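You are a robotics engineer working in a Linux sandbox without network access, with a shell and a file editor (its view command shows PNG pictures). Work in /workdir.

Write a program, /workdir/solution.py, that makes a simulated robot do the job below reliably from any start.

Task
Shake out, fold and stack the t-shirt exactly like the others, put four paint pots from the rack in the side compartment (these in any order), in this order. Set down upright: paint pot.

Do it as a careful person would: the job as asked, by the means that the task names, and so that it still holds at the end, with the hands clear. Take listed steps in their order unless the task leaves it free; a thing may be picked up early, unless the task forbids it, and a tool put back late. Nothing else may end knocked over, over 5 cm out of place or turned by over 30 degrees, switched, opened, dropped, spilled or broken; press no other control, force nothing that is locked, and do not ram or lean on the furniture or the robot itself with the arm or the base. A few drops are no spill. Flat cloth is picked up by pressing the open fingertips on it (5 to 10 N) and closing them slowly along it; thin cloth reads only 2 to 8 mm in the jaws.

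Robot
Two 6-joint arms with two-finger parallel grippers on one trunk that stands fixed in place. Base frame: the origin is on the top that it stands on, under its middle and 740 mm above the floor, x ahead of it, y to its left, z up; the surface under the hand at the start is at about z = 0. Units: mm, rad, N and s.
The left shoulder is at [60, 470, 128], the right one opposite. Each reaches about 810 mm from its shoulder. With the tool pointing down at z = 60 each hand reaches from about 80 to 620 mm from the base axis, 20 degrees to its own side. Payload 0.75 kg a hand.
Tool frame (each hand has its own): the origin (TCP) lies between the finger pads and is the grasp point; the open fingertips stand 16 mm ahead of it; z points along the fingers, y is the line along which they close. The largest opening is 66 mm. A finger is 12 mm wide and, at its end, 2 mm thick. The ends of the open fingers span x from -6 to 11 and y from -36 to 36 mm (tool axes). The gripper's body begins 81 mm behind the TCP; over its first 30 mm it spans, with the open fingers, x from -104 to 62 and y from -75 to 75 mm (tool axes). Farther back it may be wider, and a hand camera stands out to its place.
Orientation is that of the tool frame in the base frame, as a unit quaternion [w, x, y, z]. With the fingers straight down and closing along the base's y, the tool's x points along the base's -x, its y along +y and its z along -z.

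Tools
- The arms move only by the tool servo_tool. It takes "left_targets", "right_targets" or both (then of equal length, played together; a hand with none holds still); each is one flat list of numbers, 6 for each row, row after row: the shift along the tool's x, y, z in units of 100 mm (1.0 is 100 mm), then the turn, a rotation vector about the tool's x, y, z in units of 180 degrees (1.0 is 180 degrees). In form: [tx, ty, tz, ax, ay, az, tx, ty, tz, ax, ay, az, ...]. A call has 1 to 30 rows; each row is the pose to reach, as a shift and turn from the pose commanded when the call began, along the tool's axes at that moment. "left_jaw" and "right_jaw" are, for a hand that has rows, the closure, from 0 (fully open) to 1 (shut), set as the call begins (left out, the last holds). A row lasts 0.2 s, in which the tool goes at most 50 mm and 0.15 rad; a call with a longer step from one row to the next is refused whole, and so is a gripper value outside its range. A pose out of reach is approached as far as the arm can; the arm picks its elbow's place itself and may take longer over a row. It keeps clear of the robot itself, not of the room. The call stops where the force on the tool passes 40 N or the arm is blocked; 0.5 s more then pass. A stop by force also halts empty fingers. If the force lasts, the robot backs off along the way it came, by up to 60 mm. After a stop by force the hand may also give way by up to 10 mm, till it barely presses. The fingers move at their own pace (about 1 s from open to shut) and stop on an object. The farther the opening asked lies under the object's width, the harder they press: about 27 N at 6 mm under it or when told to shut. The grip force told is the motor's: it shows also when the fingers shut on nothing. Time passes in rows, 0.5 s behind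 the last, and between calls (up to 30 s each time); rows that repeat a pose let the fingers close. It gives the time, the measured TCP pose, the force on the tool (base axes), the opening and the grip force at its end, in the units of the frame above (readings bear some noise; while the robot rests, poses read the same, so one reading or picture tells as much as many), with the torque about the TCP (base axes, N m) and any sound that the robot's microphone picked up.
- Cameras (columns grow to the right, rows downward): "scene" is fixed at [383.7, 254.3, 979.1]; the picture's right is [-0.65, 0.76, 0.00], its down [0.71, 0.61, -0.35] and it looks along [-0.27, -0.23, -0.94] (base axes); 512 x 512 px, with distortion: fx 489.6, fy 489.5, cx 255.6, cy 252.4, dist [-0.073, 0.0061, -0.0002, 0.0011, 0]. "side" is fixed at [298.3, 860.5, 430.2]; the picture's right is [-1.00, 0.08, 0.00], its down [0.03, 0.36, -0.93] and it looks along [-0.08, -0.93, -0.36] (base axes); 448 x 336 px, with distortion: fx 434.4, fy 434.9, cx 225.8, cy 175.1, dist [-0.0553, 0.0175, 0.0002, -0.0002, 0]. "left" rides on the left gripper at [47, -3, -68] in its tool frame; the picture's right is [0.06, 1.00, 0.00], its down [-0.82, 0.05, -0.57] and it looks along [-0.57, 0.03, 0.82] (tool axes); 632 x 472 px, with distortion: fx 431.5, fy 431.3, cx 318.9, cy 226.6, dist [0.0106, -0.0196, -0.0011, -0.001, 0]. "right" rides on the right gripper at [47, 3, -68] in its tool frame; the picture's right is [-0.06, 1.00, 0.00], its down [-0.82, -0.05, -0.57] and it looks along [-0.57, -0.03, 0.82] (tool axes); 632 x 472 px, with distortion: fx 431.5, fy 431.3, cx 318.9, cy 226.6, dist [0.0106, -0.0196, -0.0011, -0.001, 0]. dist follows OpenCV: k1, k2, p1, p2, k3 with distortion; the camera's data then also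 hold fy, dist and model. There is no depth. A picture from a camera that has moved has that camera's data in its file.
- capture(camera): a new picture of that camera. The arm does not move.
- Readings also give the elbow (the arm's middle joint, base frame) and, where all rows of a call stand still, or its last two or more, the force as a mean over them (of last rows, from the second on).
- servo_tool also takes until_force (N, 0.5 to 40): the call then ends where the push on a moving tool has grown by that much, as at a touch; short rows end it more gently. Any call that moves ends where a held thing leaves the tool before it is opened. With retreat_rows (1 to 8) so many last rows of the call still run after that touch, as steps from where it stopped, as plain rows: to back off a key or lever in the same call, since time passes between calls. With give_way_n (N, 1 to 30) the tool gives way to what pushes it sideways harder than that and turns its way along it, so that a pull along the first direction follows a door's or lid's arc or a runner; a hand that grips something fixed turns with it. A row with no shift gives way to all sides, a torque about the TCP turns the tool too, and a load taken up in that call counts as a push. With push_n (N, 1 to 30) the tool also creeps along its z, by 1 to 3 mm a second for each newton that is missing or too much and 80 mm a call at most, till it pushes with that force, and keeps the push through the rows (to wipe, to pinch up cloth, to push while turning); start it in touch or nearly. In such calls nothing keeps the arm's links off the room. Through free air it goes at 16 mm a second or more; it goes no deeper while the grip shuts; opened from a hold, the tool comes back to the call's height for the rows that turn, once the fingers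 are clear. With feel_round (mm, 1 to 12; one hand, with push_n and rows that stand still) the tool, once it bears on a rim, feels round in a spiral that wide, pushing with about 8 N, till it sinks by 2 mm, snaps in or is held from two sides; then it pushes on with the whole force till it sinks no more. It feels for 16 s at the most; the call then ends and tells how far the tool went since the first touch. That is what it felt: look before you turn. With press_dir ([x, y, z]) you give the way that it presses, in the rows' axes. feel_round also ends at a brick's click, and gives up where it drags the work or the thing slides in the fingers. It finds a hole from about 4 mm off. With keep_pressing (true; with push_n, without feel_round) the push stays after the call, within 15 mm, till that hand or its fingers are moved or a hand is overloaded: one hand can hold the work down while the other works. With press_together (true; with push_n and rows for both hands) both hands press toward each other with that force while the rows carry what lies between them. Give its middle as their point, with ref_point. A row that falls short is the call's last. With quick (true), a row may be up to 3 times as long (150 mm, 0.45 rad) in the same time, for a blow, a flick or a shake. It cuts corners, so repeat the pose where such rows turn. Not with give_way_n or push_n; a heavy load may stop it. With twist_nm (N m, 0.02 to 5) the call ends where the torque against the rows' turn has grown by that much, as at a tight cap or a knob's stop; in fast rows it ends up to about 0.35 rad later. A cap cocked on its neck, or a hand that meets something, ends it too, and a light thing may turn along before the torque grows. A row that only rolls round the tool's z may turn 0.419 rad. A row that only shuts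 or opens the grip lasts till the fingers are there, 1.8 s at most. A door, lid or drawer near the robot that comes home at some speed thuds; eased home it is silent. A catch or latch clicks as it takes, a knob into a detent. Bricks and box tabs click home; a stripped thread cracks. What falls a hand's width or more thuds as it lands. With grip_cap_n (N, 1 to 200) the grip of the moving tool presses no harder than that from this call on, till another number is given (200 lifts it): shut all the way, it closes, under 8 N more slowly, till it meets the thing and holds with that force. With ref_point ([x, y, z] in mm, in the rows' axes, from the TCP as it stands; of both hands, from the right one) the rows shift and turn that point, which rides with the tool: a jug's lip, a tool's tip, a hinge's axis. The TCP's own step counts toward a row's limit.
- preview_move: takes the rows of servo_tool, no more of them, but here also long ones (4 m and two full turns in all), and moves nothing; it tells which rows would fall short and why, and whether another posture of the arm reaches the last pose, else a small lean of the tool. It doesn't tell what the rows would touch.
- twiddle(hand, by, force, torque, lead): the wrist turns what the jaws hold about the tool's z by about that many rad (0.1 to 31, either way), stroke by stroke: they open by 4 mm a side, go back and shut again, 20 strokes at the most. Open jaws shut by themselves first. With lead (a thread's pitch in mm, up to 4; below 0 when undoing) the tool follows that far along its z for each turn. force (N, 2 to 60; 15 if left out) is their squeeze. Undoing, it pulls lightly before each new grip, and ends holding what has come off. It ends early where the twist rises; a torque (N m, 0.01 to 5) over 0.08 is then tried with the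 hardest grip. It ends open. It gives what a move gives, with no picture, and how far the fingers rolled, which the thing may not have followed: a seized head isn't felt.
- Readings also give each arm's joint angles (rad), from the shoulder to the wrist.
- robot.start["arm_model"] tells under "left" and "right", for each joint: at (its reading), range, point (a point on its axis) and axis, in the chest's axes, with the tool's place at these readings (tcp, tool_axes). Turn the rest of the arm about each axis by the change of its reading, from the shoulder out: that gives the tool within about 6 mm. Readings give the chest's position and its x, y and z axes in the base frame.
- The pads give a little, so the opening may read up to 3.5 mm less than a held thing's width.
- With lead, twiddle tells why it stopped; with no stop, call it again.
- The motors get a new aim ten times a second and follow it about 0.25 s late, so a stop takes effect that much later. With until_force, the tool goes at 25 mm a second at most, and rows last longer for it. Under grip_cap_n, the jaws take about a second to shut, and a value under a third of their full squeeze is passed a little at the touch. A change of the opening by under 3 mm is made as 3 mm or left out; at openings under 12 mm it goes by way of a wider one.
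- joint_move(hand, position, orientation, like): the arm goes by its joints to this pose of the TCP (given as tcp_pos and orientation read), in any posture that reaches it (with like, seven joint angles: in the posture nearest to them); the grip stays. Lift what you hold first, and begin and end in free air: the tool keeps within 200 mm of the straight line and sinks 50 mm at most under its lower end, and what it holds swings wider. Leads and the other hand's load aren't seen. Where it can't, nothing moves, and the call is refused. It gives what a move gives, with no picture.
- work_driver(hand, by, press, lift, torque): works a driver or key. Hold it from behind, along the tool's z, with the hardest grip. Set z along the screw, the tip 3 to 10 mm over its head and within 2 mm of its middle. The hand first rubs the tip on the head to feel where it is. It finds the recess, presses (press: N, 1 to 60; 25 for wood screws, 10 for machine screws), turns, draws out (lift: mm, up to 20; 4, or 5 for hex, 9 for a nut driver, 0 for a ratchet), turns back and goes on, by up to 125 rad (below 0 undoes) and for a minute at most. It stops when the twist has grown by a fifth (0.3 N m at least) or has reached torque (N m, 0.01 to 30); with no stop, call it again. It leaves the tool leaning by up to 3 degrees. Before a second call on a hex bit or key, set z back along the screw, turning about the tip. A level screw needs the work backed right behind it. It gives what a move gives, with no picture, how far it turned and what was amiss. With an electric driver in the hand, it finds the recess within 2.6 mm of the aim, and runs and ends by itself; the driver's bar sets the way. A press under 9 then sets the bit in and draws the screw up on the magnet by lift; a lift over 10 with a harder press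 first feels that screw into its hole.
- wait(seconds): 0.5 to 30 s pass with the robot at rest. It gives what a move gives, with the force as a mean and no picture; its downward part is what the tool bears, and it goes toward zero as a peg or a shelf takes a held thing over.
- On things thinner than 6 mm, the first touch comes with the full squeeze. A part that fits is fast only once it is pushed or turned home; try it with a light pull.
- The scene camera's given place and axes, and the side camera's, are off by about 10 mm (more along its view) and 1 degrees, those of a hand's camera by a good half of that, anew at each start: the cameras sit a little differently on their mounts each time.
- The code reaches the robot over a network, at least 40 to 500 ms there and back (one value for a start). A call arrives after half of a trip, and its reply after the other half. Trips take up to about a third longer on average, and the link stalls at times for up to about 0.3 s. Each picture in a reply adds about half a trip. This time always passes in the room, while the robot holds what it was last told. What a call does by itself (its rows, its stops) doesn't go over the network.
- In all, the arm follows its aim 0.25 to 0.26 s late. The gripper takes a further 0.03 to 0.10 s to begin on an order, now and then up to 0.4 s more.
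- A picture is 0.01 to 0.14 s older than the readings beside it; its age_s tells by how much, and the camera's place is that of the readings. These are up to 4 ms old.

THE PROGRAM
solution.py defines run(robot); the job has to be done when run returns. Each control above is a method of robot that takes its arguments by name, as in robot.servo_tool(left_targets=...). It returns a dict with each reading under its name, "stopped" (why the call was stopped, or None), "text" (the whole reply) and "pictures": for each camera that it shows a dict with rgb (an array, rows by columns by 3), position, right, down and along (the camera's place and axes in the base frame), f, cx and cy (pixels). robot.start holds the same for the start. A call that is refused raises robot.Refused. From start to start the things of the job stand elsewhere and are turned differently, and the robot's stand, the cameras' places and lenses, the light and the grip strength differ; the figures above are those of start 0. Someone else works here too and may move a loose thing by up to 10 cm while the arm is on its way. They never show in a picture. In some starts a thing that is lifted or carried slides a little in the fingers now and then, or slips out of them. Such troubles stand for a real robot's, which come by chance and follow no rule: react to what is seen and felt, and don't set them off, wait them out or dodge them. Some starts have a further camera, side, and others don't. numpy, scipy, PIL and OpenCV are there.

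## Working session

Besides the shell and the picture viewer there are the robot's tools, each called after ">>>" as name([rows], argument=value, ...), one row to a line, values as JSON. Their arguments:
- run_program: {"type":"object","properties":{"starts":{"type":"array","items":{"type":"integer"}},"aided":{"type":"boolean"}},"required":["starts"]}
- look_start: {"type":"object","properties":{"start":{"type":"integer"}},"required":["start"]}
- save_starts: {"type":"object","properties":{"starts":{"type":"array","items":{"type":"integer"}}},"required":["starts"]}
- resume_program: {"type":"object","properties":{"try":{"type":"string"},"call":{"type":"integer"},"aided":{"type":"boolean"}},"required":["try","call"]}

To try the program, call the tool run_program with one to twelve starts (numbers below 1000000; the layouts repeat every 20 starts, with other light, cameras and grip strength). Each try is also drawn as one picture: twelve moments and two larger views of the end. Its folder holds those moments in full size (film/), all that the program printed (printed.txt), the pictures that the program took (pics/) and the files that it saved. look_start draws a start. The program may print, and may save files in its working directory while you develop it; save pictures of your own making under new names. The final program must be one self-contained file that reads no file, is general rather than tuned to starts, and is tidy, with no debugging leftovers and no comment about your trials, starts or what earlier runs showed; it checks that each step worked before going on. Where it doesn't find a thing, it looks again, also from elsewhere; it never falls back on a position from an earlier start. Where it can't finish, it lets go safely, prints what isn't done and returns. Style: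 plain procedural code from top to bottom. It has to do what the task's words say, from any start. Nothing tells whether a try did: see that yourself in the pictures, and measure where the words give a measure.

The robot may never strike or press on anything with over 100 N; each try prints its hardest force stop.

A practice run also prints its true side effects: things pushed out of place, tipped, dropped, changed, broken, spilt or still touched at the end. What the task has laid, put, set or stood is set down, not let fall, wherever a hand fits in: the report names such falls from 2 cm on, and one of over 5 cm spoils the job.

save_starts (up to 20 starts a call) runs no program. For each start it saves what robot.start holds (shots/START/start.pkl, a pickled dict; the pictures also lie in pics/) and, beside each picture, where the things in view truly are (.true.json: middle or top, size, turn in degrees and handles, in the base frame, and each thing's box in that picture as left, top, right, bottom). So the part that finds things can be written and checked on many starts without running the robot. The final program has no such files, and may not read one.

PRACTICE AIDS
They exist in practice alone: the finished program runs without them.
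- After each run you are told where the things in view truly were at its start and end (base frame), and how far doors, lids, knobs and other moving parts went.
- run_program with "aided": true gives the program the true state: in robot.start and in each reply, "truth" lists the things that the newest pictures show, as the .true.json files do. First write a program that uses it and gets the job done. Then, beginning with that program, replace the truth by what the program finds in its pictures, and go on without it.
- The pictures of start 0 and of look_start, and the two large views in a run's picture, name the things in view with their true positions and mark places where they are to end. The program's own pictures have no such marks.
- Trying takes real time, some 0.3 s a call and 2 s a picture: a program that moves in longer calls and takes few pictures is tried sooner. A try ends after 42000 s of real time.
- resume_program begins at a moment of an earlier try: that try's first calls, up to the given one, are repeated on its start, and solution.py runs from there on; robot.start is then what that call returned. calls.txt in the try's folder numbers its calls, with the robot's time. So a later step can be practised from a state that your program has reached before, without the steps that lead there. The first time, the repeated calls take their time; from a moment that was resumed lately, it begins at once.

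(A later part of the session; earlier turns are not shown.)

View /workdir/v/a.png

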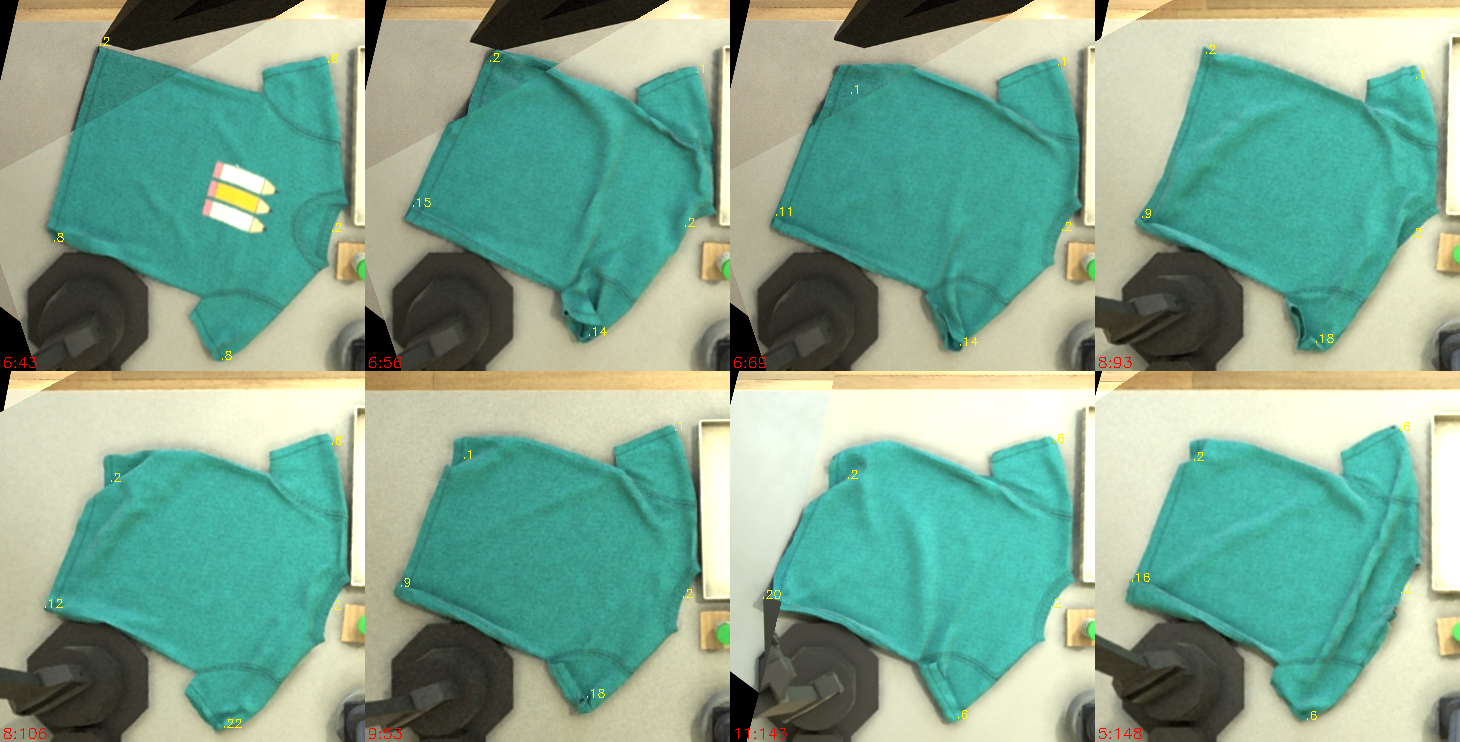

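```bash
cd /workdir && ls && wc -l parts/*.py && cat parts/a_head.py parts/e_motion.py parts/f_cloth.py
```

```text
__pycache__
build.py
data.py
dbg.py
dry.py
lib.py
lib0.py
lib1.py
log.txt
main.py
o_dry.py
o_pots.py
ov.py
parts
pics
runs
shots
show.py
sol007.py
solution.py
start0
t1.py
t10.py
t11.py
t12.py
t13.py
t14.py
t2.py
t3.py
t4.py
t5.py
t6.py
t7.py
t8.py
t9.py
t_arm.py
t_cal.py
tools.py
v
vis.py
zoom.py
   62 parts/a_head.py
   93 parts/b_cam.py
  145 parts/c_shirt.py
  116 parts/d_box.py
  167 parts/e_motion.py
  163 parts/f_cloth.py
  138 parts/g_spread.py
   77 parts/h_fold.py
  112 parts/i_pots.py
   37 parts/z_run.py
 1110 total
"""Shake out, fold and stack the t-shirt, then put the four paint pots in the side compartment.

Lengths are in mm in the base frame, headings in degrees from +x toward +y.
"""
import cv2
import numpy as np
from scipy import ndimage
from scipy.optimize import least_squares
from scipy.spatial.transform import Rotation
import sys; sys.path.insert(0, '/workdir'); import dbg; from dbg import log  # DBG

HANDS = ("left", "right")
SHOULDER = {"left": np.array([60.0, 470, 128]), "right": np.array([60.0, -470, 128])}
TABLE_EDGE = 560

state = {"reading": {}, "command": {}, "goal": {}}


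class Setback(Exception):
    """A step did not go as planned."""


# ---------------------------------------------------------------- plane geometry

def unit(vector):
    return vector / max(np.linalg.norm(vector), 1e-9)


def heading(vector):
    return np.degrees(np.arctan2(vector[1], vector[0]))


def toward(angle):
    return np.array([np.cos(np.radians(angle)), np.sin(np.radians(angle))])


def wrap(angle, period=360):
    return (angle + period / 2) % period - period / 2


def azimuth(hand, point):
    return heading(np.asarray(point)[:2] - SHOULDER[hand][:2])


def radius(hand, point):
    return np.linalg.norm(np.asarray(point)[:2] - SHOULDER[hand][:2])


def axes(angle):
    """Rows: the direction across a heading (to its right) and the direction along it."""
    return np.array([toward(angle - 90), toward(angle)])


def placed(frame, points):
    """Base-frame places of (across, along) points of a frame (x, y, heading)."""
    return frame[:2] + np.asarray(points, float) @ axes(frame[2])


def local(frame, points):
    return (points - frame[:2]) @ axes(frame[2]).T


# ---------------------------------------------------------------- moving the arms
# A hand's goal is (x, y, z, yaw, lean). It points down, unless it has to tilt outward to reach.

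PARK = {"left": (400, 660, 340, -106, 0), "right": (280, -430, 280, 20, 0)}
TILTS = np.arange(0, 130, 0.5)


def call(name, **arguments):
    robot = state["robot"]
    try:
        reply = getattr(robot, name)(**arguments)
    except robot.Refused as refusal:
        for hand in HANDS:
            adopt_reading(hand)
        raise Setback(f"{name} was refused: {refusal}")
    state["reading"].update(reply)
    dbg.called(state, name, arguments, reply)  # DBG
    return reply


def look(camera):
    picture = call("capture", camera=camera)["pictures"][camera]
    return corrected(picture, state["scene_fix"]) if camera == "scene" else picture


def tcp(hand):
    return np.array(state["reading"][hand + "_tcp_pos"], float)


def tool_axes(hand):
    return Rotation.from_quat(np.roll(state["reading"][hand + "_orientation"], -1)).as_matrix()


def force(hand):
    return np.array(state["reading"][hand + "_contact_force"], float)


def opening(hand):
    return state["reading"][hand + "_gripper_width"]


def holds_cloth(hand):
    return 0.8 < opening(hand) < 22


def adopt_reading(hand):
    """Makes the measured pose the commanded one, as the robot itself does after a stop."""
    turn = tool_axes(hand)
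    axis = np.cross(turn[:, 2], [0, 0, -1.0])
    upright = Rotation.from_rotvec(unit(axis) * np.arctan2(np.linalg.norm(axis), -turn[2, 2])).as_matrix() @ turn
    outward = azimuth(hand, tcp(hand))
    state["command"][hand] = (tcp(hand), turn)
    state["goal"][hand] = np.r_[tcp(hand), outward + wrap(heading(-upright[:, 0]) - outward), 0]


def tipped(tilts, angle):
    return Rotation.from_rotvec(np.radians(np.reshape(tilts, (-1, 1))) * np.r_[toward(angle - 90), 0]).as_matrix()


def pose(hand, goal):
    """The pose to command for a goal: raised by the arm's sag, with the least tilt that the arm needs."""
    place = goal[:3] + [0, 0, 21 * min(1, (radius(hand, goal) / 620) ** 2)]
    down = Rotation.from_euler("z", goal[3], degrees=True).as_matrix() @ np.diag([-1.0, 1, -1])
    turns = tipped(TILTS, azimuth(hand, goal)) @ tipped(goal[4], goal[3])[0] @ down
    wrist = place - 200 * turns[:, :, 2] - SHOULDER[hand]
    stretch, level = np.linalg.norm(wrist, axis=1), np.linalg.norm(wrist[:, :2], axis=1)
    rise = np.arctan2(wrist[:, 2], level) - np.arccos(np.clip(stretch / 606, 0, 1))
    forearm = np.c_[wrist[:, :2] * (np.cos(rise) / level)[:, None], np.sin(rise)]
    bend = np.degrees(np.arccos(np.clip((forearm * turns[:, :, 2]).sum(1), -1, 1)))
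    excess = np.maximum(stretch - 590, bend - 118)
    if excess.min() > 10: log('  !! out of reach', hand, np.round(goal), round(excess.min()))  # DBG
    return place, turns[np.argmax(excess <= max(0, excess.min() + 1))]


def play(paths, jaws=None, **options):
    """Sends lists of poses as rows; jaws are openings in mm."""
    for first in range(0, len(next(iter(paths.values()))), 30):
        arguments = dict(options)
        for hand, path in paths.items():
            origin, basis = state["command"][hand]
            rows = [np.r_[basis.T @ (place - origin) / 100, Rotation.from_matrix(basis.T @ turn).as_rotvec() / np.pi]
                    for place, turn in path[first:first + 30]]
            arguments[hand + "_targets"] = np.ravel(rows).tolist()
            state["command"][hand] = path[first:first + 30][-1]
            if jaws and hand in jaws:
                arguments[hand + "_jaw"] = 1 - jaws[hand] / 66
        reply = call("servo_tool", **arguments)
        if reply["stopped"] or "out of reach" in reply["text"]:
            for hand in paths:
                adopt_reading(hand)
            raise Setback(reply["stopped"] or "a pose was out of reach")


def between(first, second, share):
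    swing = Rotation.from_matrix(first[1].T @ second[1]).as_rotvec()
    return first[0] + (second[0] - first[0]) * share, first[1] @ Rotation.from_rotvec(swing * share).as_matrix()


def paced(paths, step):
    """The paths resampled together, so that no row shifts by more than step or turns too far."""
    cost = 1e-9
    for path in paths.values():
        places, turns = np.array([p for p, _ in path]), Rotation.from_matrix([t for _, t in path])
        cost = np.maximum(cost, np.linalg.norm(np.diff(places, axis=0), axis=1) / step)
        cost = np.maximum(cost, (turns[:-1].inv() * turns[1:]).magnitude() / 0.14)
    total = np.r_[0, np.cumsum(cost)]
    marks = np.interp(np.linspace(0, total[-1], int(np.ceil(total[-1])) + 1)[1:], total, np.arange(len(total)))
    indices = np.minimum(marks.astype(int), len(total) - 2)
    return {hand: [between(path[i], path[i + 1], mark - i) for mark, i in zip(marks, indices)]
            for hand, path in paths.items()}


def go(ways, jaws=None, step=48):
    """Moves the hands through equally many goals each; a yaw or lean that is left out stays."""
    paths = {}
    for hand, way in ways.items():
        paths[hand] = [state["command"][hand]]
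        for point in way:
            start = state["goal"][hand]
            end = np.r_[point, start[len(point):]]
            place, turn = pose(hand, start)
            shift = paths[hand][-1][0] - place
            swing = Rotation.from_matrix(turn.T @ paths[hand][-1][1]).as_rotvec()
            for share in np.linspace(0, 1, 13)[1:]:
                place, turn = pose(hand, start + (end - start) * share)
                paths[hand].append((place + shift * (1 - share), turn @ Rotation.from_rotvec(swing * (1 - share)).as_matrix()))
            state["goal"][hand] = end
    play(paced(paths, step), jaws)


def grip(jaws, **options):
    play({hand: [state["command"][hand]] for hand in jaws}, jaws, **options)


def jump(hand, goal):
    """Goes by the joints, which also clears any offset that a stop has left in the command."""
    goal = state["goal"][hand] = np.array(goal, float)
    place, turn = state["command"][hand] = pose(hand, goal)
    like = list(state["reading"][hand + "_joint angles"])
    like[4], like[6] = 0.0, float(np.radians(goal[3] - azimuth(hand, goal)))
    orientation = np.roll(Rotation.from_matrix(turn).as_quat(), 1)
    if call("joint_move", hand=hand, position=place.tolist(), orientation=orientation.tolist(), like=like)["stopped"]:
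        adopt_reading(hand)
        raise Setback(f"the {hand} arm was stopped")


def park():
    if any(np.abs(state["goal"][hand] - PARK[hand]).max() > 1 or opening(hand) < 60 for hand in HANDS):
        go({hand: [PARK[hand]] for hand in HANDS}, jaws=dict.fromkeys(HANDS, 66))


def press(places):
    """From just above these TCP places, lowers each hand till it bears on what is below."""
    rest = {hand: min(force(hand)[2], 4) for hand in places}
    give = {hand: 0.15 + 3 * (radius(hand, place) / 1000) ** 2 for hand, place in places.items()}
    ways = {hand: [place - (tcp(hand) - state["goal"][hand][:3]) - [0, 0, 4 * give[hand] - 1]]
            for hand, place in places.items()}
    for _ in range(6):
        go(ways, step=20)
        push = {hand: force(hand)[2] - rest[hand] for hand in places}
        log('   press', *[(h, np.round(tcp(h) - places[h], 1).tolist(), round(push[h], 1)) for h in places])  # DBG
        ways = {hand: [state["goal"][hand][:3] - [0, 0, np.clip((7 - push[hand]) * give[hand], 2, 10)]]
                for hand in places if push[hand] < 4}
        if not ways:
            break


# ---------------------------------------------------------------- handling cloth

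def survey():
    """Parks the hands and looks at the shirt on the table."""
    park()
    mask, known, face_up = combine(look("scene"), look("left"))
    state["bare"] = known & ~mask
    return mask, known, face_up


def cloth_on_table():
    """The cells where the scene camera sees cloth beside the box just now."""
    scene = look("scene")
    return ndimage.binary_opening((from_above(scene, classify(scene)) > 0.5) & (GRID[..., 1] > 0), iterations=2)


def check_unmoved():
    """Makes sure that no cloth lies where the last survey saw none."""
    if "bare" in state:
        new = area(ndimage.binary_opening(state.pop("bare") & cloth_on_table(), iterations=4))
        log('   changed', new)  # DBG
        if new > 3000:
            raise Setback("the shirt has been moved")


def can_pinch(hand, points):
    distance = np.linalg.norm(points - SHOULDER[hand][:2], axis=-1)
    return (distance > 160) & (distance < 745) & (points[..., 0] < TABLE_EDGE - 22) & (points[..., 0] > 22)


def reachable_spot(hand, mask, spot, tolerance=35):
    """The spot, or a place on the cloth near it if the hand cannot pinch there; None if there is none."""
    if can_pinch(hand, spot):
        return spot
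    distance = np.linalg.norm(GRID - spot, axis=-1)
    good = (CELL * ndimage.distance_transform_edt(mask) >= 10) & can_pinch(hand, GRID) & (distance < tolerance)
    return GRID[good][np.argmin(distance[good])] if good.any() else None


def inside_tip(mask, tip, inset=17):
    cells = GRID[mask]
    return tip + inset * unit(cells[np.linalg.norm(cells - tip, axis=1) < 45].mean(0) - tip)


def corner_spot(mask, frame, point, outward):
    """A place to pinch just inside the silhouette's corner, near a point of the shirt's frame."""
    cells = GRID[mask]
    distance = np.linalg.norm(cells - placed(frame, point), axis=1)
    cells = cells[distance < max(55, distance.min() + 25)]
    return inside_tip(mask, cells[np.argmax(local(frame, cells) @ outward)], 19)


def aimed(hand, spot, yaw=None):
    """A pinch at a spot; a hand that has to tilt far keeps its yaw outward, so that both fingers touch."""
    outward = azimuth(hand, spot)
    if yaw is None:
        return (*spot, outward, 0)
    freedom = np.interp(radius(hand, spot), [570, 650], [90, 0])
    return (*spot, outward + np.clip(wrap(yaw - outward, 180), -freedom, freedom), 0)


def pinch(spots, width=38, height=0.0):
    """Presses the open fingertips on the cloth at each (x, y, yaw, lean) and closes them."""
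    places = {}
    for hand, (x, y, yaw, lean) in spots.items():
        turn = pose(hand, np.array([x, y, height + 18, yaw, lean]))[1]
        places[hand] = np.array([x, y, height + 3 + 8 * abs(turn[2, 0])]) - turn @ [2.5, 0, 16]
    go({hand: [(*place[:2], max(state["goal"][hand][2], place[2] + 70), *spots[hand][2:]),
               place + [0, 0, 70], place + [0, 0, 22]] for hand, place in places.items()}, dict.fromkeys(spots, width))
    check_unmoved()
    for _ in range(2):
        press(places)
        grip(dict.fromkeys(places, 0))
        places = {hand: place for hand, place in places.items() if not holds_cloth(hand)}
        if not places:
            return
        log('   MISSED', list(places))  # DBG
        go({hand: [place + [0, 0, 45]] for hand, place in places.items()})
        grip(dict.fromkeys(places, width + 14))
        go({hand: [place + [0, 0, 22]] for hand, place in places.items()})
    raise Setback("the fingers did not catch the cloth")


def check_held(*hands):
    if not all(holds_cloth(hand) for hand in hands):
        raise Setback("the shirt slipped from the fingers")


def shake(*hands, depth=80):
    strokes = [depth, 0, depth, 0, 0]
    play({hand: [(state["command"][hand][0] - [0, 0, stroke], state["command"][hand][1]) for stroke in strokes]
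          for hand in hands}, quick=True)
    check_held(*hands)


def let_go(*hands, brush=(0, 0)):
    """Opens the hands and draws them back, after brushing the pinched tuft flat if asked to."""
    grip(dict.fromkeys(hands, 42))
    ways = {}
    for hand in hands:
        place = state["goal"][hand][:3] + np.r_[brush, 0]
        back = place - 35 * state["command"][hand][1][:, 2]
        ways[hand] = [place, back + [0, 0, 15], back + [0, 0, 110]]
    go(ways)


def hold_line():
    """The heading and the distance from the right hand to the left one."""
    line = state["goal"]["left"][:2] - state["goal"]["right"][:2]
    return 90 + wrap(heading(line) - 90), np.linalg.norm(line)


def carry(*stations, step=48):
    """Moves both hands as one. A station is the right hand's x, y, z and the left one's heading and distance."""
    now = np.r_[state["goal"]["right"][:3], hold_line()]
    spin = {hand: state["goal"][hand][3] - now[3] for hand in HANDS}
    ways = {hand: [] for hand in HANDS}
    for station in np.array(stations, float):
        for x, y, z, angle, span in np.linspace(now, station, 2 + int(abs(station[3] - now[3]) / 15))[1:]:
            for hand, place in (("right", [x, y]), ("left", [x, y] + span * toward(angle))):
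                outward = azimuth(hand, place)
                ways[hand].append((*place, z, np.clip(spin[hand] + angle, outward - 140, outward + 140)))
        now = station
    go(ways, step=step)
    check_held(*HANDS)


HANG = {"left": (215, 130, 640, -20, 0), "right": (260, 130, 590, 60, 0)}
TRAIL = {"left": [(215, 130, 560), (330, 670, 45)], "right": [(270, 165, 480), (290, 215, 50)]}


def withdraw(hand):
    """Opens a hand, lifts it and parks it."""
    x, y, z = state["goal"][hand][:3]
    grip({hand: 50})
    if z < 170:
        back = np.array([x, y]) - 40 * toward(azimuth(hand, (x, y))) * (radius(hand, (x, y)) > 600)
        go({hand: [(*back, z + 110)]})
    go({hand: [PARK[hand]]})
    jump(hand, PARK[hand])


def recover():
    """After a setback: lays down on the free table whatever cloth is still held, and parks both hands."""
    for _ in range(4):
        try:
            holders = [hand for hand in HANDS if holds_cloth(hand)]
            aloft = [hand for hand in holders if tcp(hand)[2] > 75 or tcp(hand)[1] < 50]
            keeper = aloft[0] if aloft else None
            for hand in HANDS:
                if hand != keeper:
                    withdraw(hand)
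            if keeper:
                x, y, z = state["goal"][keeper][:3]
                inward = SHOULDER[keeper][:2] + toward(azimuth(keeper, (x, y))) * np.clip(radius(keeper, (x, y)), 300, 600)
                go({keeper: [(*inward, max(z, 600)), HANG[keeper], *TRAIL[keeper]]})
                withdraw(keeper)
            return
        except Setback as setback:
            log('  RECOVER', setback)  # DBG
            continue
```

```bash
cd /workdir && cat parts/g_spread.py parts/h_fold.py parts/z_run.py
```

```text
# ---------------------------------------------------------------- shaking out

LAY_END, LAY_HEADING = np.array([30.0, 205.0]), 57.5
WHOLE_SIDES = {"flat": (-1, 1), "by the sleeves": (-1, 1), "by sleeve +1": (-1,), "by sleeve -1": (1,)}


def recognise(mask, known):
    """The name, fit and frame of the known shape that the silhouette has; the name is None if it has none."""
    if area(mask) < 80000:
        return None, 0.0, None
    fits = {name: match(mask, known, polygon) for name, polygon in SHAPES.items()}
    name = max(fits, key=lambda name: fits[name][0])
    log('   fits', {n: round(f[0], 2) for n, f in fits.items()})  # DBG
    return name if fits[name][0] > 0.8 else None, *fits[name]


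def sleeve_spot(mask, frame, side):
    return corner_spot(mask, frame, SLEEVE * [side, 1], [side, -0.3])


def side_spots(mask, frame, side):
    """Where the right hand takes this side's sleeve and the left one its hem; None if they cannot."""
    sleeve = reachable_spot("right", mask, sleeve_spot(mask, frame, side))
    hem = reachable_spot("left", mask, corner_spot(mask, frame, HEM * [side, 1], [side, 1]))
    return None if sleeve is None or hem is None else (sleeve, hem)


def both_sleeves(mask, frame):
    """Pinches for one sleeve in each hand; None if the hands cannot reach them."""
    for side in (-1, 1):
        right = reachable_spot("right", mask, sleeve_spot(mask, frame, side))
        left = reachable_spot("left", mask, sleeve_spot(mask, frame, -side), 90)
        if right is not None and left is not None:
            return {"right": aimed("right", right), "left": aimed("left", left)}
    return None


def pull_closer(sleeve):
    """The left hand slides a sleeve into the right hand's reach."""
    pinch({"left": aimed("left", sleeve)})
    end = SHOULDER["right"][:2] + 705 * toward(azimuth("right", sleeve))
    go({"left": [(*sleeve, 40), (*end, 40)]}, step=30)
    let_go("left")


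def loose_tip(mask, last_hold):
    """The tip to lift next: the one farthest from the last hold, else the one that sticks out most."""
    edge = mask & ~ndimage.binary_erosion(mask)
    if last_hold is None:
        return GRID[edge][np.argmin(ndimage.gaussian_filter(mask * 1.0, 30 / CELL)[edge])]
    return GRID[edge][np.argmax(np.linalg.norm(GRID[edge] - last_hold, axis=1))]


def stretch_and_lay():
    """Pulls the shirt taut between both hands, shakes it and lays it down toward the table's edge."""
    (x, y), (angle, span) = state["goal"]["right"][:2], hold_line()
    carry((x, y, 200, angle, span - 10), (150, 75, 420, 84, min(span, 510)))
    pulls = []
    while hold_line()[1] < 525 and (len(pulls) < 2 or pulls[-1] < pulls[0] + 4):
        carry((150, 75, 420, 84, hold_line()[1] + 20))
        pulls.append(-force("left")[:2] @ toward(84))
    log('   stretch', round(span), round(hold_line()[1]), np.array(pulls))  # DBG
    span = hold_line()[1] - 15
    carry((150, 75, 420, 84, span))
    shake(*HANDS)
    carry((150, 75, 380, 84, span), (520, 68, 42, 94, span), step=42)
    let_go(*HANDS)


def draw_out(mask, last_hold):
    """Shakes the shirt by one tip and trails it over the table; takes its far end too, if that is in reach.

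    Returns where it was let go, if it was held by one hand only."""
    spot = reachable_spot("left", mask, inside_tip(mask, loose_tip(mask, last_hold), 14), 500)
    pinch({"left": aimed("left", spot)})
    go({"left": [(*spot, 200), (260, 230, 450), HANG["left"]]})
    shake("left", depth=100)
    go({"left": TRAIL["left"]})
    check_held("left")
    hold, strip = tcp("left")[:2], cloth_on_table()
    if strip.any():
        end = inside_tip(strip, loose_tip(strip, hold), 16)
        log('   far end', end, round(np.linalg.norm(end - hold)), round(radius('right', end)))  # DBG
        if can_pinch("right", end):
            pinch({"right": aimed("right", end)})
            stretch_and_lay()
            return None
    let_go("left")
    return hold


def lay_by_side(sleeve, hem):
    """Lifts the shirt by a sleeve and the hem below it, shakes it and draws it flat across the table."""
    pinch({"right": aimed("right", sleeve), "left": aimed("left", hem, heading(hem - sleeve))})
    (x, y), (angle, span) = state["goal"]["right"][:2], hold_line()
    log('   side hold', sleeve, hem, round(angle), round(span))  # DBG
    span = min(span, 358)
    end = LAY_END + [0, state["wall"]]
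    start = end + 530 * toward(LAY_HEADING - 90)
    carry((x, y, 150, angle, span), (400, 40, 510, np.clip(angle, 45, 120), span), (*start, 510, LAY_HEADING, span))
    shake(*HANDS)
    carry((*end, 42, LAY_HEADING, span), step=42)
    let_go(*HANDS)


def spread_shirt():
    """Works the shirt until it lies flat and face down within reach; returns its silhouette and frame."""
    last_hold = None
    for _ in range(9):
        mask, known, face_up = survey()
        if area(mask) < 5000:
            raise Setback("the shirt is not in sight")
        name, fit, frame = recognise(mask, known)
        sides = {side: side_spots(mask, frame, side) for side in WHOLE_SIDES.get(name, ())}
        sides = {side: spots for side, spots in sides.items() if spots}
        log('ROUND', name, round(fit, 3), frame, 'area', area(mask), 'print', state['print'], 'sides', sides)  # DBG
        if name == "flat" and fit > 0.92 and not face_up and len(sides) == 2:
            return mask, frame
        try:
            hold, last_hold = last_hold, None
            wanted = [side for side in WHOLE_SIDES.get(name, ()) if name != "flat" or (side > 0) == face_up]
            sleeves = [reachable_spot("left", mask, sleeve_spot(mask, frame, side)) for side in wanted]
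            sleeves = [spot for spot in sleeves if spot is not None and 745 < radius("right", spot) < 880]
            if sleeves and not any(side in sides for side in wanted):
                pull_closer(sleeves[0])
            elif sides:
                lay_by_side(*sides[max(sides) if face_up else min(sides)])
            elif name and both_sleeves(mask, frame):
                pinch(both_sleeves(mask, frame))
                stretch_and_lay()
            else:
                last_hold = draw_out(mask, hold)
        except Setback as setback:
            log('SETBACK', setback)  # DBG
            recover()
    raise Setback("the shirt would not lie flat")


# ---------------------------------------------------------------- folding and stacking

FOLD_LINE = PILE_HALF[0]
SLACK = {"right": 14, "left": 4}


def side_edges(mask, frame, start, end):
    """The silhouette's two edges across the frame, between two places along it."""
    across, along = local(frame, GRID[mask]).T
    bands = [across[np.abs(along - middle) < 5] for middle in np.arange(start, end + 1, 10)]
    if not all(len(band) for band in bands):
        raise Setback("the shirt is not where it was folded")
    return np.median([[band.min(), band.max()] for band in bands], axis=0)


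def fold_side(mask, frame, side):
    """Folds one side over the back by its sleeve and hem."""
    spots = side_spots(mask, frame, side)
    if spots is None:
        raise Setback("a side of the shirt is out of reach")
    spots = dict(zip(("right", "left"), spots))
    log('FOLD', side, {h: local(frame, s) for h, s in spots.items()})  # DBG
    pinch({"right": aimed("right", spots["right"]), "left": aimed("left", spots["left"], frame[2])})
    across, along = axes(frame[2])
    ways = {}
    for hand, spot in spots.items():
        flap = side * local(frame, spot)[0] - FOLD_LINE - SLACK[hand]
        drift = -10 * along * (hand == "right")
        ways[hand] = [(*(spot - side * across * flap * (1 - np.cos(np.pi * share)) + drift * share),
                       24 + 12 * share + 0.8 * flap * np.sin(np.pi * share)) for share in np.linspace(0, 1, 9)[1:]]
    go(ways, step=30)
    check_held(*HANDS)
    let_go(*HANDS, brush=-40 * side * across)


def fold_sides(mask, frame):
    """Folds both sides in and returns the frame of the strip that this leaves."""
    fold_side(mask, frame, 1)
    mask, known, _ = survey()
    outline = traced(OUTLINE)
    frame = refine(mask, known, outline[outline[:, 0] < 70], frame)
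    edges = np.array([side_edges(mask, frame, 50, 150), side_edges(mask, frame, 300, 420)])
    log('  one side', frame, edges.ravel())  # DBG
    if np.abs(edges[:, 1] - FOLD_LINE).max() > 45:
        raise Setback("the first side fold is off")
    fold_side(mask, frame, -1)
    mask, known, _ = survey()
    strip = traced(cut(cut(OUTLINE, np.array([1.0, 0]), FOLD_LINE), np.array([-1.0, 0]), FOLD_LINE))
    frame = refine(mask, known, strip, frame)
    edges = np.array([side_edges(mask, frame, 50, 150), side_edges(mask, frame, 300, 420)])
    log('  strip', frame, edges.ravel())  # DBG
    if np.abs(np.abs(edges) - FOLD_LINE).max() > 45:
        raise Setback("the side folds are off")
    return frame


def stack_shirt(frame, pile):
    """Lifts the strip by its shoulders, lays its lower half on the pile and folds the upper half back over it."""
    right, left = placed(frame, [[-84, 18], [84, 18]])
    pinch({"right": (*right, frame[2] - 90, 20), "left": (*left, frame[2] - 270, 20)}, width=50, height=2)
    (angle, span), along = hold_line(), toward(frame[2])
    span += 6
    carry((*(right + 60 * along), 170, angle, span), (*(right + 10 * along), 400, angle, span),
          (*(right - 20 * along), 550, angle, span))

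    def station(forward, z):
        return (*placed(pile, [span / 2, forward - PILE_HALF[1]]), z, pile[2] + 90, span)

    carry((330, 60, 550, 45, span), station(80, 550))
    look('side') if 'side' in state['robot'].start['pictures'] else None  # DBG
    carry(station(80, 508), station(238, 335), station(255, 280), step=30)
    look('side') if 'side' in state['robot'].start['pictures'] else None; look('scene')  # DBG
    carry(*[station(255 - 219 * np.sin(turn), 80 + 200 * np.cos(turn)) for turn in np.linspace(0, np.pi / 2, 7)[1:]], step=30)
    look('side') if 'side' in state['robot'].start['pictures'] else None  # DBG
    let_go(*HANDS, brush=-40 * toward(pile[2]))


# ---------------------------------------------------------------- the job

def prepare(robot):
    state["robot"] = robot
    state["reading"].update(robot.start)
    state["scene_fix"] = calibrate_scene(robot.start["pictures"]["scene"]) if robot.start["clock"] == 0 else calibrate_scene(dbg.first_scene(robot))
    np.save('fix.npy', state["scene_fix"])  # DBG
    for hand in HANDS:
        adopt_reading(hand)
    for hand in HANDS:
        jump(hand, PARK[hand])


def locate_box():
    """The frames of the box and of the pile in it."""
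    park()
    scene = look("scene")
    pile = find_pile(scene)
    box = find_box(scene, pile)
    state["wall"] = max(30, placed(box, [-BOX_HALF[0], 0])[1])
    log('BOX', box, 'pile', pile, 'wall', state['wall'])  # DBG
    return box, np.r_[placed(box, PILE_IN_BOX), box[2]]


def run(robot):
    prepare(robot)
    box, pile = locate_box()
    for _ in range(1):
        try:
            stack_shirt(fold_sides(*spread_shirt()), pile)
            park(); look('scene'); go({'right': [(350, -190, 330, 0)]}); look('right'); look('side') if 'side' in robot.start['pictures'] else None  # DBG
            break
        except Setback as setback:
            log('SETBACK', setback)  # DBG
            recover()
    log('missing', move_pots(box, pile))  # DBG
    park()
```

```bash
cd /workdir && cat parts/b_cam.py parts/c_shirt.py
```

```text
# ---------------------------------------------------------------- cameras

CELL = 2.0
GRID = np.stack(np.meshgrid(np.arange(-160, 660, CELL), np.arange(-440, 860, CELL), indexing="ij"), -1)
PLATE_RADIUS, PLATE_TOP = 102.3, 8.0


def at_height(points, z):
    return np.concatenate([points, np.full(np.shape(points)[:-1] + (1,), z)], -1)


def project(camera, points):
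    offset = points - camera["position"]
    depth = np.maximum(offset @ camera["along"], 1.0)
    x, y = offset @ camera["right"] / depth, offset @ camera["down"] / depth
    k1, k2, p1, p2, k3 = camera["dist"]
    r2 = np.minimum(x * x + y * y, 1.5)
    gain = 1 + k1 * r2 + k2 * r2 ** 2 + k3 * r2 ** 3
    u = x * gain + 2 * p1 * x * y + p2 * (r2 + 2 * x * x)
    v = y * gain + p1 * (r2 + 2 * y * y) + 2 * p2 * x * y
    return np.stack([camera["f"] * u + camera["cx"], camera["fy"] * v + camera["cy"]], -1)


def unproject(camera, pixels, z):
    matrix = np.array([[camera["f"], 0, camera["cx"]], [0, camera["fy"], camera["cy"]], [0, 0, 1]])
    pixels = np.asarray(pixels, float).reshape(-1, 1, 2)
    flat = cv2.undistortPoints(pixels, matrix, np.asarray(camera["dist"], float))[:, 0]
    rays = flat[:, :1] * camera["right"] + flat[:, 1:] * camera["down"] + camera["along"]
    return (camera["position"] + rays * (z - camera["position"][2]) / rays[:, 2:])[:, :2]


def corrected(camera, fix):
    """The camera shifted by fix[:3] and turned by the rotation vector fix[3:]."""
    turn = Rotation.from_rotvec(fix[3:]).as_matrix()
    turned = {name: turn @ camera[name] for name in ("right", "down", "along")}
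    return {**camera, **turned, "position": camera["position"] + fix[:3]}


def sample(camera, image, points, outside=np.nan):
    pixels = project(camera, points)
    return ndimage.map_coordinates(image, [pixels[..., 1], pixels[..., 0]], order=1, cval=outside)


def on_grid(image, points):
    index = (points - GRID[0, 0]) / CELL
    return ndimage.map_coordinates(image, np.moveaxis(index, -1, 0), order=1, mode="nearest")


def softened(gap, scale):
    """Residuals whose squares make a loss that tolerates outliers."""
    return np.sign(gap) * np.sqrt(np.log1p((gap / scale) ** 2))


def signed_distance(mask):
    return ndimage.distance_transform_edt(~mask) - ndimage.distance_transform_edt(mask)


def calibrate_scene(camera):
    """The scene camera's mounting error, from the rims of the arms' octagonal base plates."""
    light = np.log(camera["rgb"].astype(float).mean(2) + 10)
    angles = np.radians(np.repeat([-135, -90, -45, 0, 45, 90, 135], 9))
    normal = np.c_[np.cos(angles), np.sin(angles), 0 * angles]
    tangent = np.c_[-np.sin(angles), np.cos(angles), 0 * angles]
    octagon = PLATE_RADIUS * normal + np.tile(np.linspace(-32, 32, 9), 7)[:, None] * tangent
    rims = [octagon + [x, y, PLATE_TOP] for x, y, _ in SHOULDER.values()]
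    shifts = np.array([[x, y, 0.0] for x in range(-70, 71, 2) for y in range(-70, 71, 2)])
    scores = []
    for rim in rims:
        at = rim + shifts[:, None]
        step = np.nan_to_num(sample(camera, light, at + 3 * normal) - sample(camera, light, at - 3 * normal))
        scores.append(np.clip(step, -0.5, 0.5).sum(1).reshape(71, 71))
    support = [ndimage.maximum_filter(score, 25) for score in scores]
    guess = np.vstack([rims[k] + shifts[np.argmax(scores[k] + support[1 - k])] for k in (0, 1)])
    rim, normal = np.vstack(rims), np.vstack([normal, normal])
    reach = np.arange(-6, 6.01, 0.25)
    fix = np.zeros(6)
    for scale in (3.0, 1.0, 1.0):
        seen = corrected(camera, fix)
        level = sample(seen, light, guess[:, None] + reach[:, None] * normal[:, None])
        good = level[:, -1] - level[:, 0] > 0.4
        rise = np.clip(np.diff(np.exp(level[good]), axis=1), 0, None) ** 2
        offset = rise @ (reach[1:] - 0.125) / rise.sum(1)
        pixels = project(seen, guess[good] + offset[:, None] * normal[good])

        def misfit(trial):
            gap = (unproject(corrected(camera, trial), pixels, PLATE_TOP) - rim[good, :2]) * normal[good, :2]
            return np.r_[softened(gap.sum(1), scale), trial[:3] / [8, 8, 14], trial[3:] / np.radians(0.8)]

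        fix = least_squares(misfit, fix, x_scale=[10] * 3 + [0.01] * 3).x
        guess = rim
    return fix


# ---------------------------------------------------------------- seeing the shirt

# The flat shirt in its own frame: across, and along from the middle of the neck toward the hem.
HALF = np.array([[174, 455], [180, 175], [216, 175], [273, 83], [57, -13], [30, 0]], float)
OUTLINE = np.vstack([HALF, HALF[::-1] * [-1, 1]])
HEM, SLEEVE = HALF[0], HALF[3]
CLOTH_TOP = 4.0


def is_cloth(rgb):
    red, green, blue = np.moveaxis(cv2.GaussianBlur(rgb, (3, 3), 0.6).astype(float), -1, 0)
    return (green - red > 0.25 * green + 4) & (blue - red > 0.2 * green) & (green > 0.85 * blue)


def classify(camera):
    """Per pixel: 1 for cloth, 0 where the dark robot hides the table, -1 for the rest."""
    cloth = ndimage.binary_opening(is_cloth(camera["rgb"]))
    light = camera["rgb"].mean(2)
    dark = ndimage.binary_opening((light < 0.5 * np.percentile(light, 70)) & ~cloth, iterations=3)
    return np.where(ndimage.binary_dilation(dark, iterations=3), 0.0, np.where(cloth, 1.0, -1.0))


def from_above(camera, labels):
    return sample(camera, labels, at_height(GRID, CLOTH_TOP), outside=0.0)


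def area(mask):
    return mask.sum() * CELL ** 2


def largest(mask):
    parts, count = ndimage.label(mask)
    return parts == 1 + np.argmax(np.bincount(parts.ravel(), minlength=count + 2)[1:])


def silhouette(view):
    """The loose shirt's cells in a view from above, with its print filled in."""
    cloth = (view > 0.02) & (GRID[..., 1] > -20)
    return largest(ndimage.binary_fill_holes(ndimage.binary_closing(cloth, iterations=3)))


def rim_of(mask, known):
    """Points on the mask's edge, where that edge is really seen."""
    edge = mask & ~ndimage.binary_erosion(mask)
    return GRID[edge & ndimage.binary_erosion(known, iterations=4)]


def register(camera, labels, rim):
    """A hand camera corrected so that it sees the shirt's edge where the scene camera does."""
    if len(rim) < 60:
        return camera
    points = at_height(rim[::3], CLOTH_TOP)
    distance = signed_distance(ndimage.binary_fill_holes(labels > 0))
    hidden = ndimage.binary_dilation(labels == 0, iterations=3).astype(float)

    def gaps(fix):
        trial = corrected(camera, fix)
        unseen = sample(trial, hidden, points, outside=1.0) > 0.5
        return np.where(unseen, 8.0, sample(trial, distance, points, outside=0.0))

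    def misfit(fix, scale):
        return np.r_[0.3 * softened(gaps(fix), scale), fix[:3] / 7, fix[3:] / np.radians(3)]

    turns = np.radians(np.arange(-6, 6.1, 1.5))
    fix = min((np.r_[0, 0, 0, a, b, c] for a in turns for b in turns for c in turns),
              key=lambda trial: np.sum(misfit(trial, 10) ** 2))
    for scale in (6, 2):
        fix = least_squares(misfit, fix, x_scale=[10] * 3 + [0.01] * 3, args=(scale,)).x
    state["last_fix"] = fix  # DBG
    return corrected(camera, fix)


def combine(scene, hand):
    """From two cameras: the shirt's cells, the cells seen at all, and whether the print shows."""
    view = from_above(scene, classify(scene))
    known = ndimage.binary_erosion(ndimage.binary_closing(view != 0), iterations=2)
    labels = classify(hand)
    other = from_above(register(hand, labels, rim_of(silhouette(view), known)), labels)
    both = np.where(known, view, other)
    mask = silhouette(both)
    state["print"] = area(mask & (both < -0.5))  # DBG
    return mask, known | ndimage.binary_closing(other != 0), area(mask & (both < -0.5)) > 2000


def cut(polygon, normal, limit):
    """The polygon without what lies farther than limit along normal."""
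    kept = []
    for a, b in zip(polygon, np.roll(polygon, -1, axis=0)):
        over_a, over_b = a @ normal - limit, b @ normal - limit
        if over_a <= 0:
            kept.append(a)
        if over_a * over_b < 0:
            kept.append(a + (b - a) * over_a / (over_a - over_b))
    return np.array(kept)


def filled(polygon, shape):
    """A mask of a polygon given in cell units."""
    corners = np.round(16 * polygon[:, ::-1]).astype(np.int32)
    return cv2.fillPoly(np.zeros(shape, np.uint8), [corners], 1, shift=4) > 0


def traced(polygon):
    """Evenly spaced points round a polygon."""
    closed = np.vstack([polygon, polygon[0]])
    length = np.r_[0, np.cumsum(np.linalg.norm(np.diff(closed, axis=0), axis=1))]
    steps = np.arange(0, length[-1], 8)
    return np.c_[np.interp(steps, length, closed[:, 0]), np.interp(steps, length, closed[:, 1])]


def refine(mask, known, points, frame):
    """The frame near the given one that lays the points best on the silhouette's edge."""
    distance = CELL * signed_distance(mask)
    points = points[on_grid(known.astype(float), placed(frame, points)) > 0.5]
    for scale in (12, 4):
        frame = least_squares(lambda trial: softened(on_grid(distance, placed(trial, points)), scale),
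                              frame, x_scale=[4, 4, 1]).x
    return frame


def match(mask, known, polygon):
    """How well a polygon can cover the silhouette (overlap over union), and its frame."""
    size, half = 4 * CELL, 48
    coarse = np.pad(np.where(mask, 1.0, -1.0 * known)[::4, ::4], half, constant_values=-1).astype(np.float32)
    middle = (polygon.min(0) + polygon.max(0)) / 2
    best = (-np.inf, None)
    for angle in range(0, 360, 5):
        kernel = filled((polygon - middle) @ axes(angle) / size + half, (2 * half + 1,) * 2)
        _, score, _, (column, row) = cv2.minMaxLoc(cv2.matchTemplate(coarse, kernel.astype(np.float32), cv2.TM_CCORR))
        if score > best[0]:
            best = (score, np.r_[GRID[4 * row, 4 * column] - middle @ axes(angle), angle])
    frame = refine(mask, known, traced(polygon), best[1])
    model = filled((placed(frame, polygon) - GRID[0, 0]) / CELL, mask.shape)
    return (model & mask).sum() / max((mask | (model & known)).sum(), 1), frame


DIAGONAL = np.array([0.640, 0.769])
SHAPES = {
    "flat": OUTLINE,
    "by the sleeves": cut(OUTLINE, np.array([0.0, -1.0]), -105),
    "by sleeve +1": cut(OUTLINE, DIAGONAL, 225),
    "by sleeve -1": cut(OUTLINE, DIAGONAL * [-1, 1], 225),
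}
```

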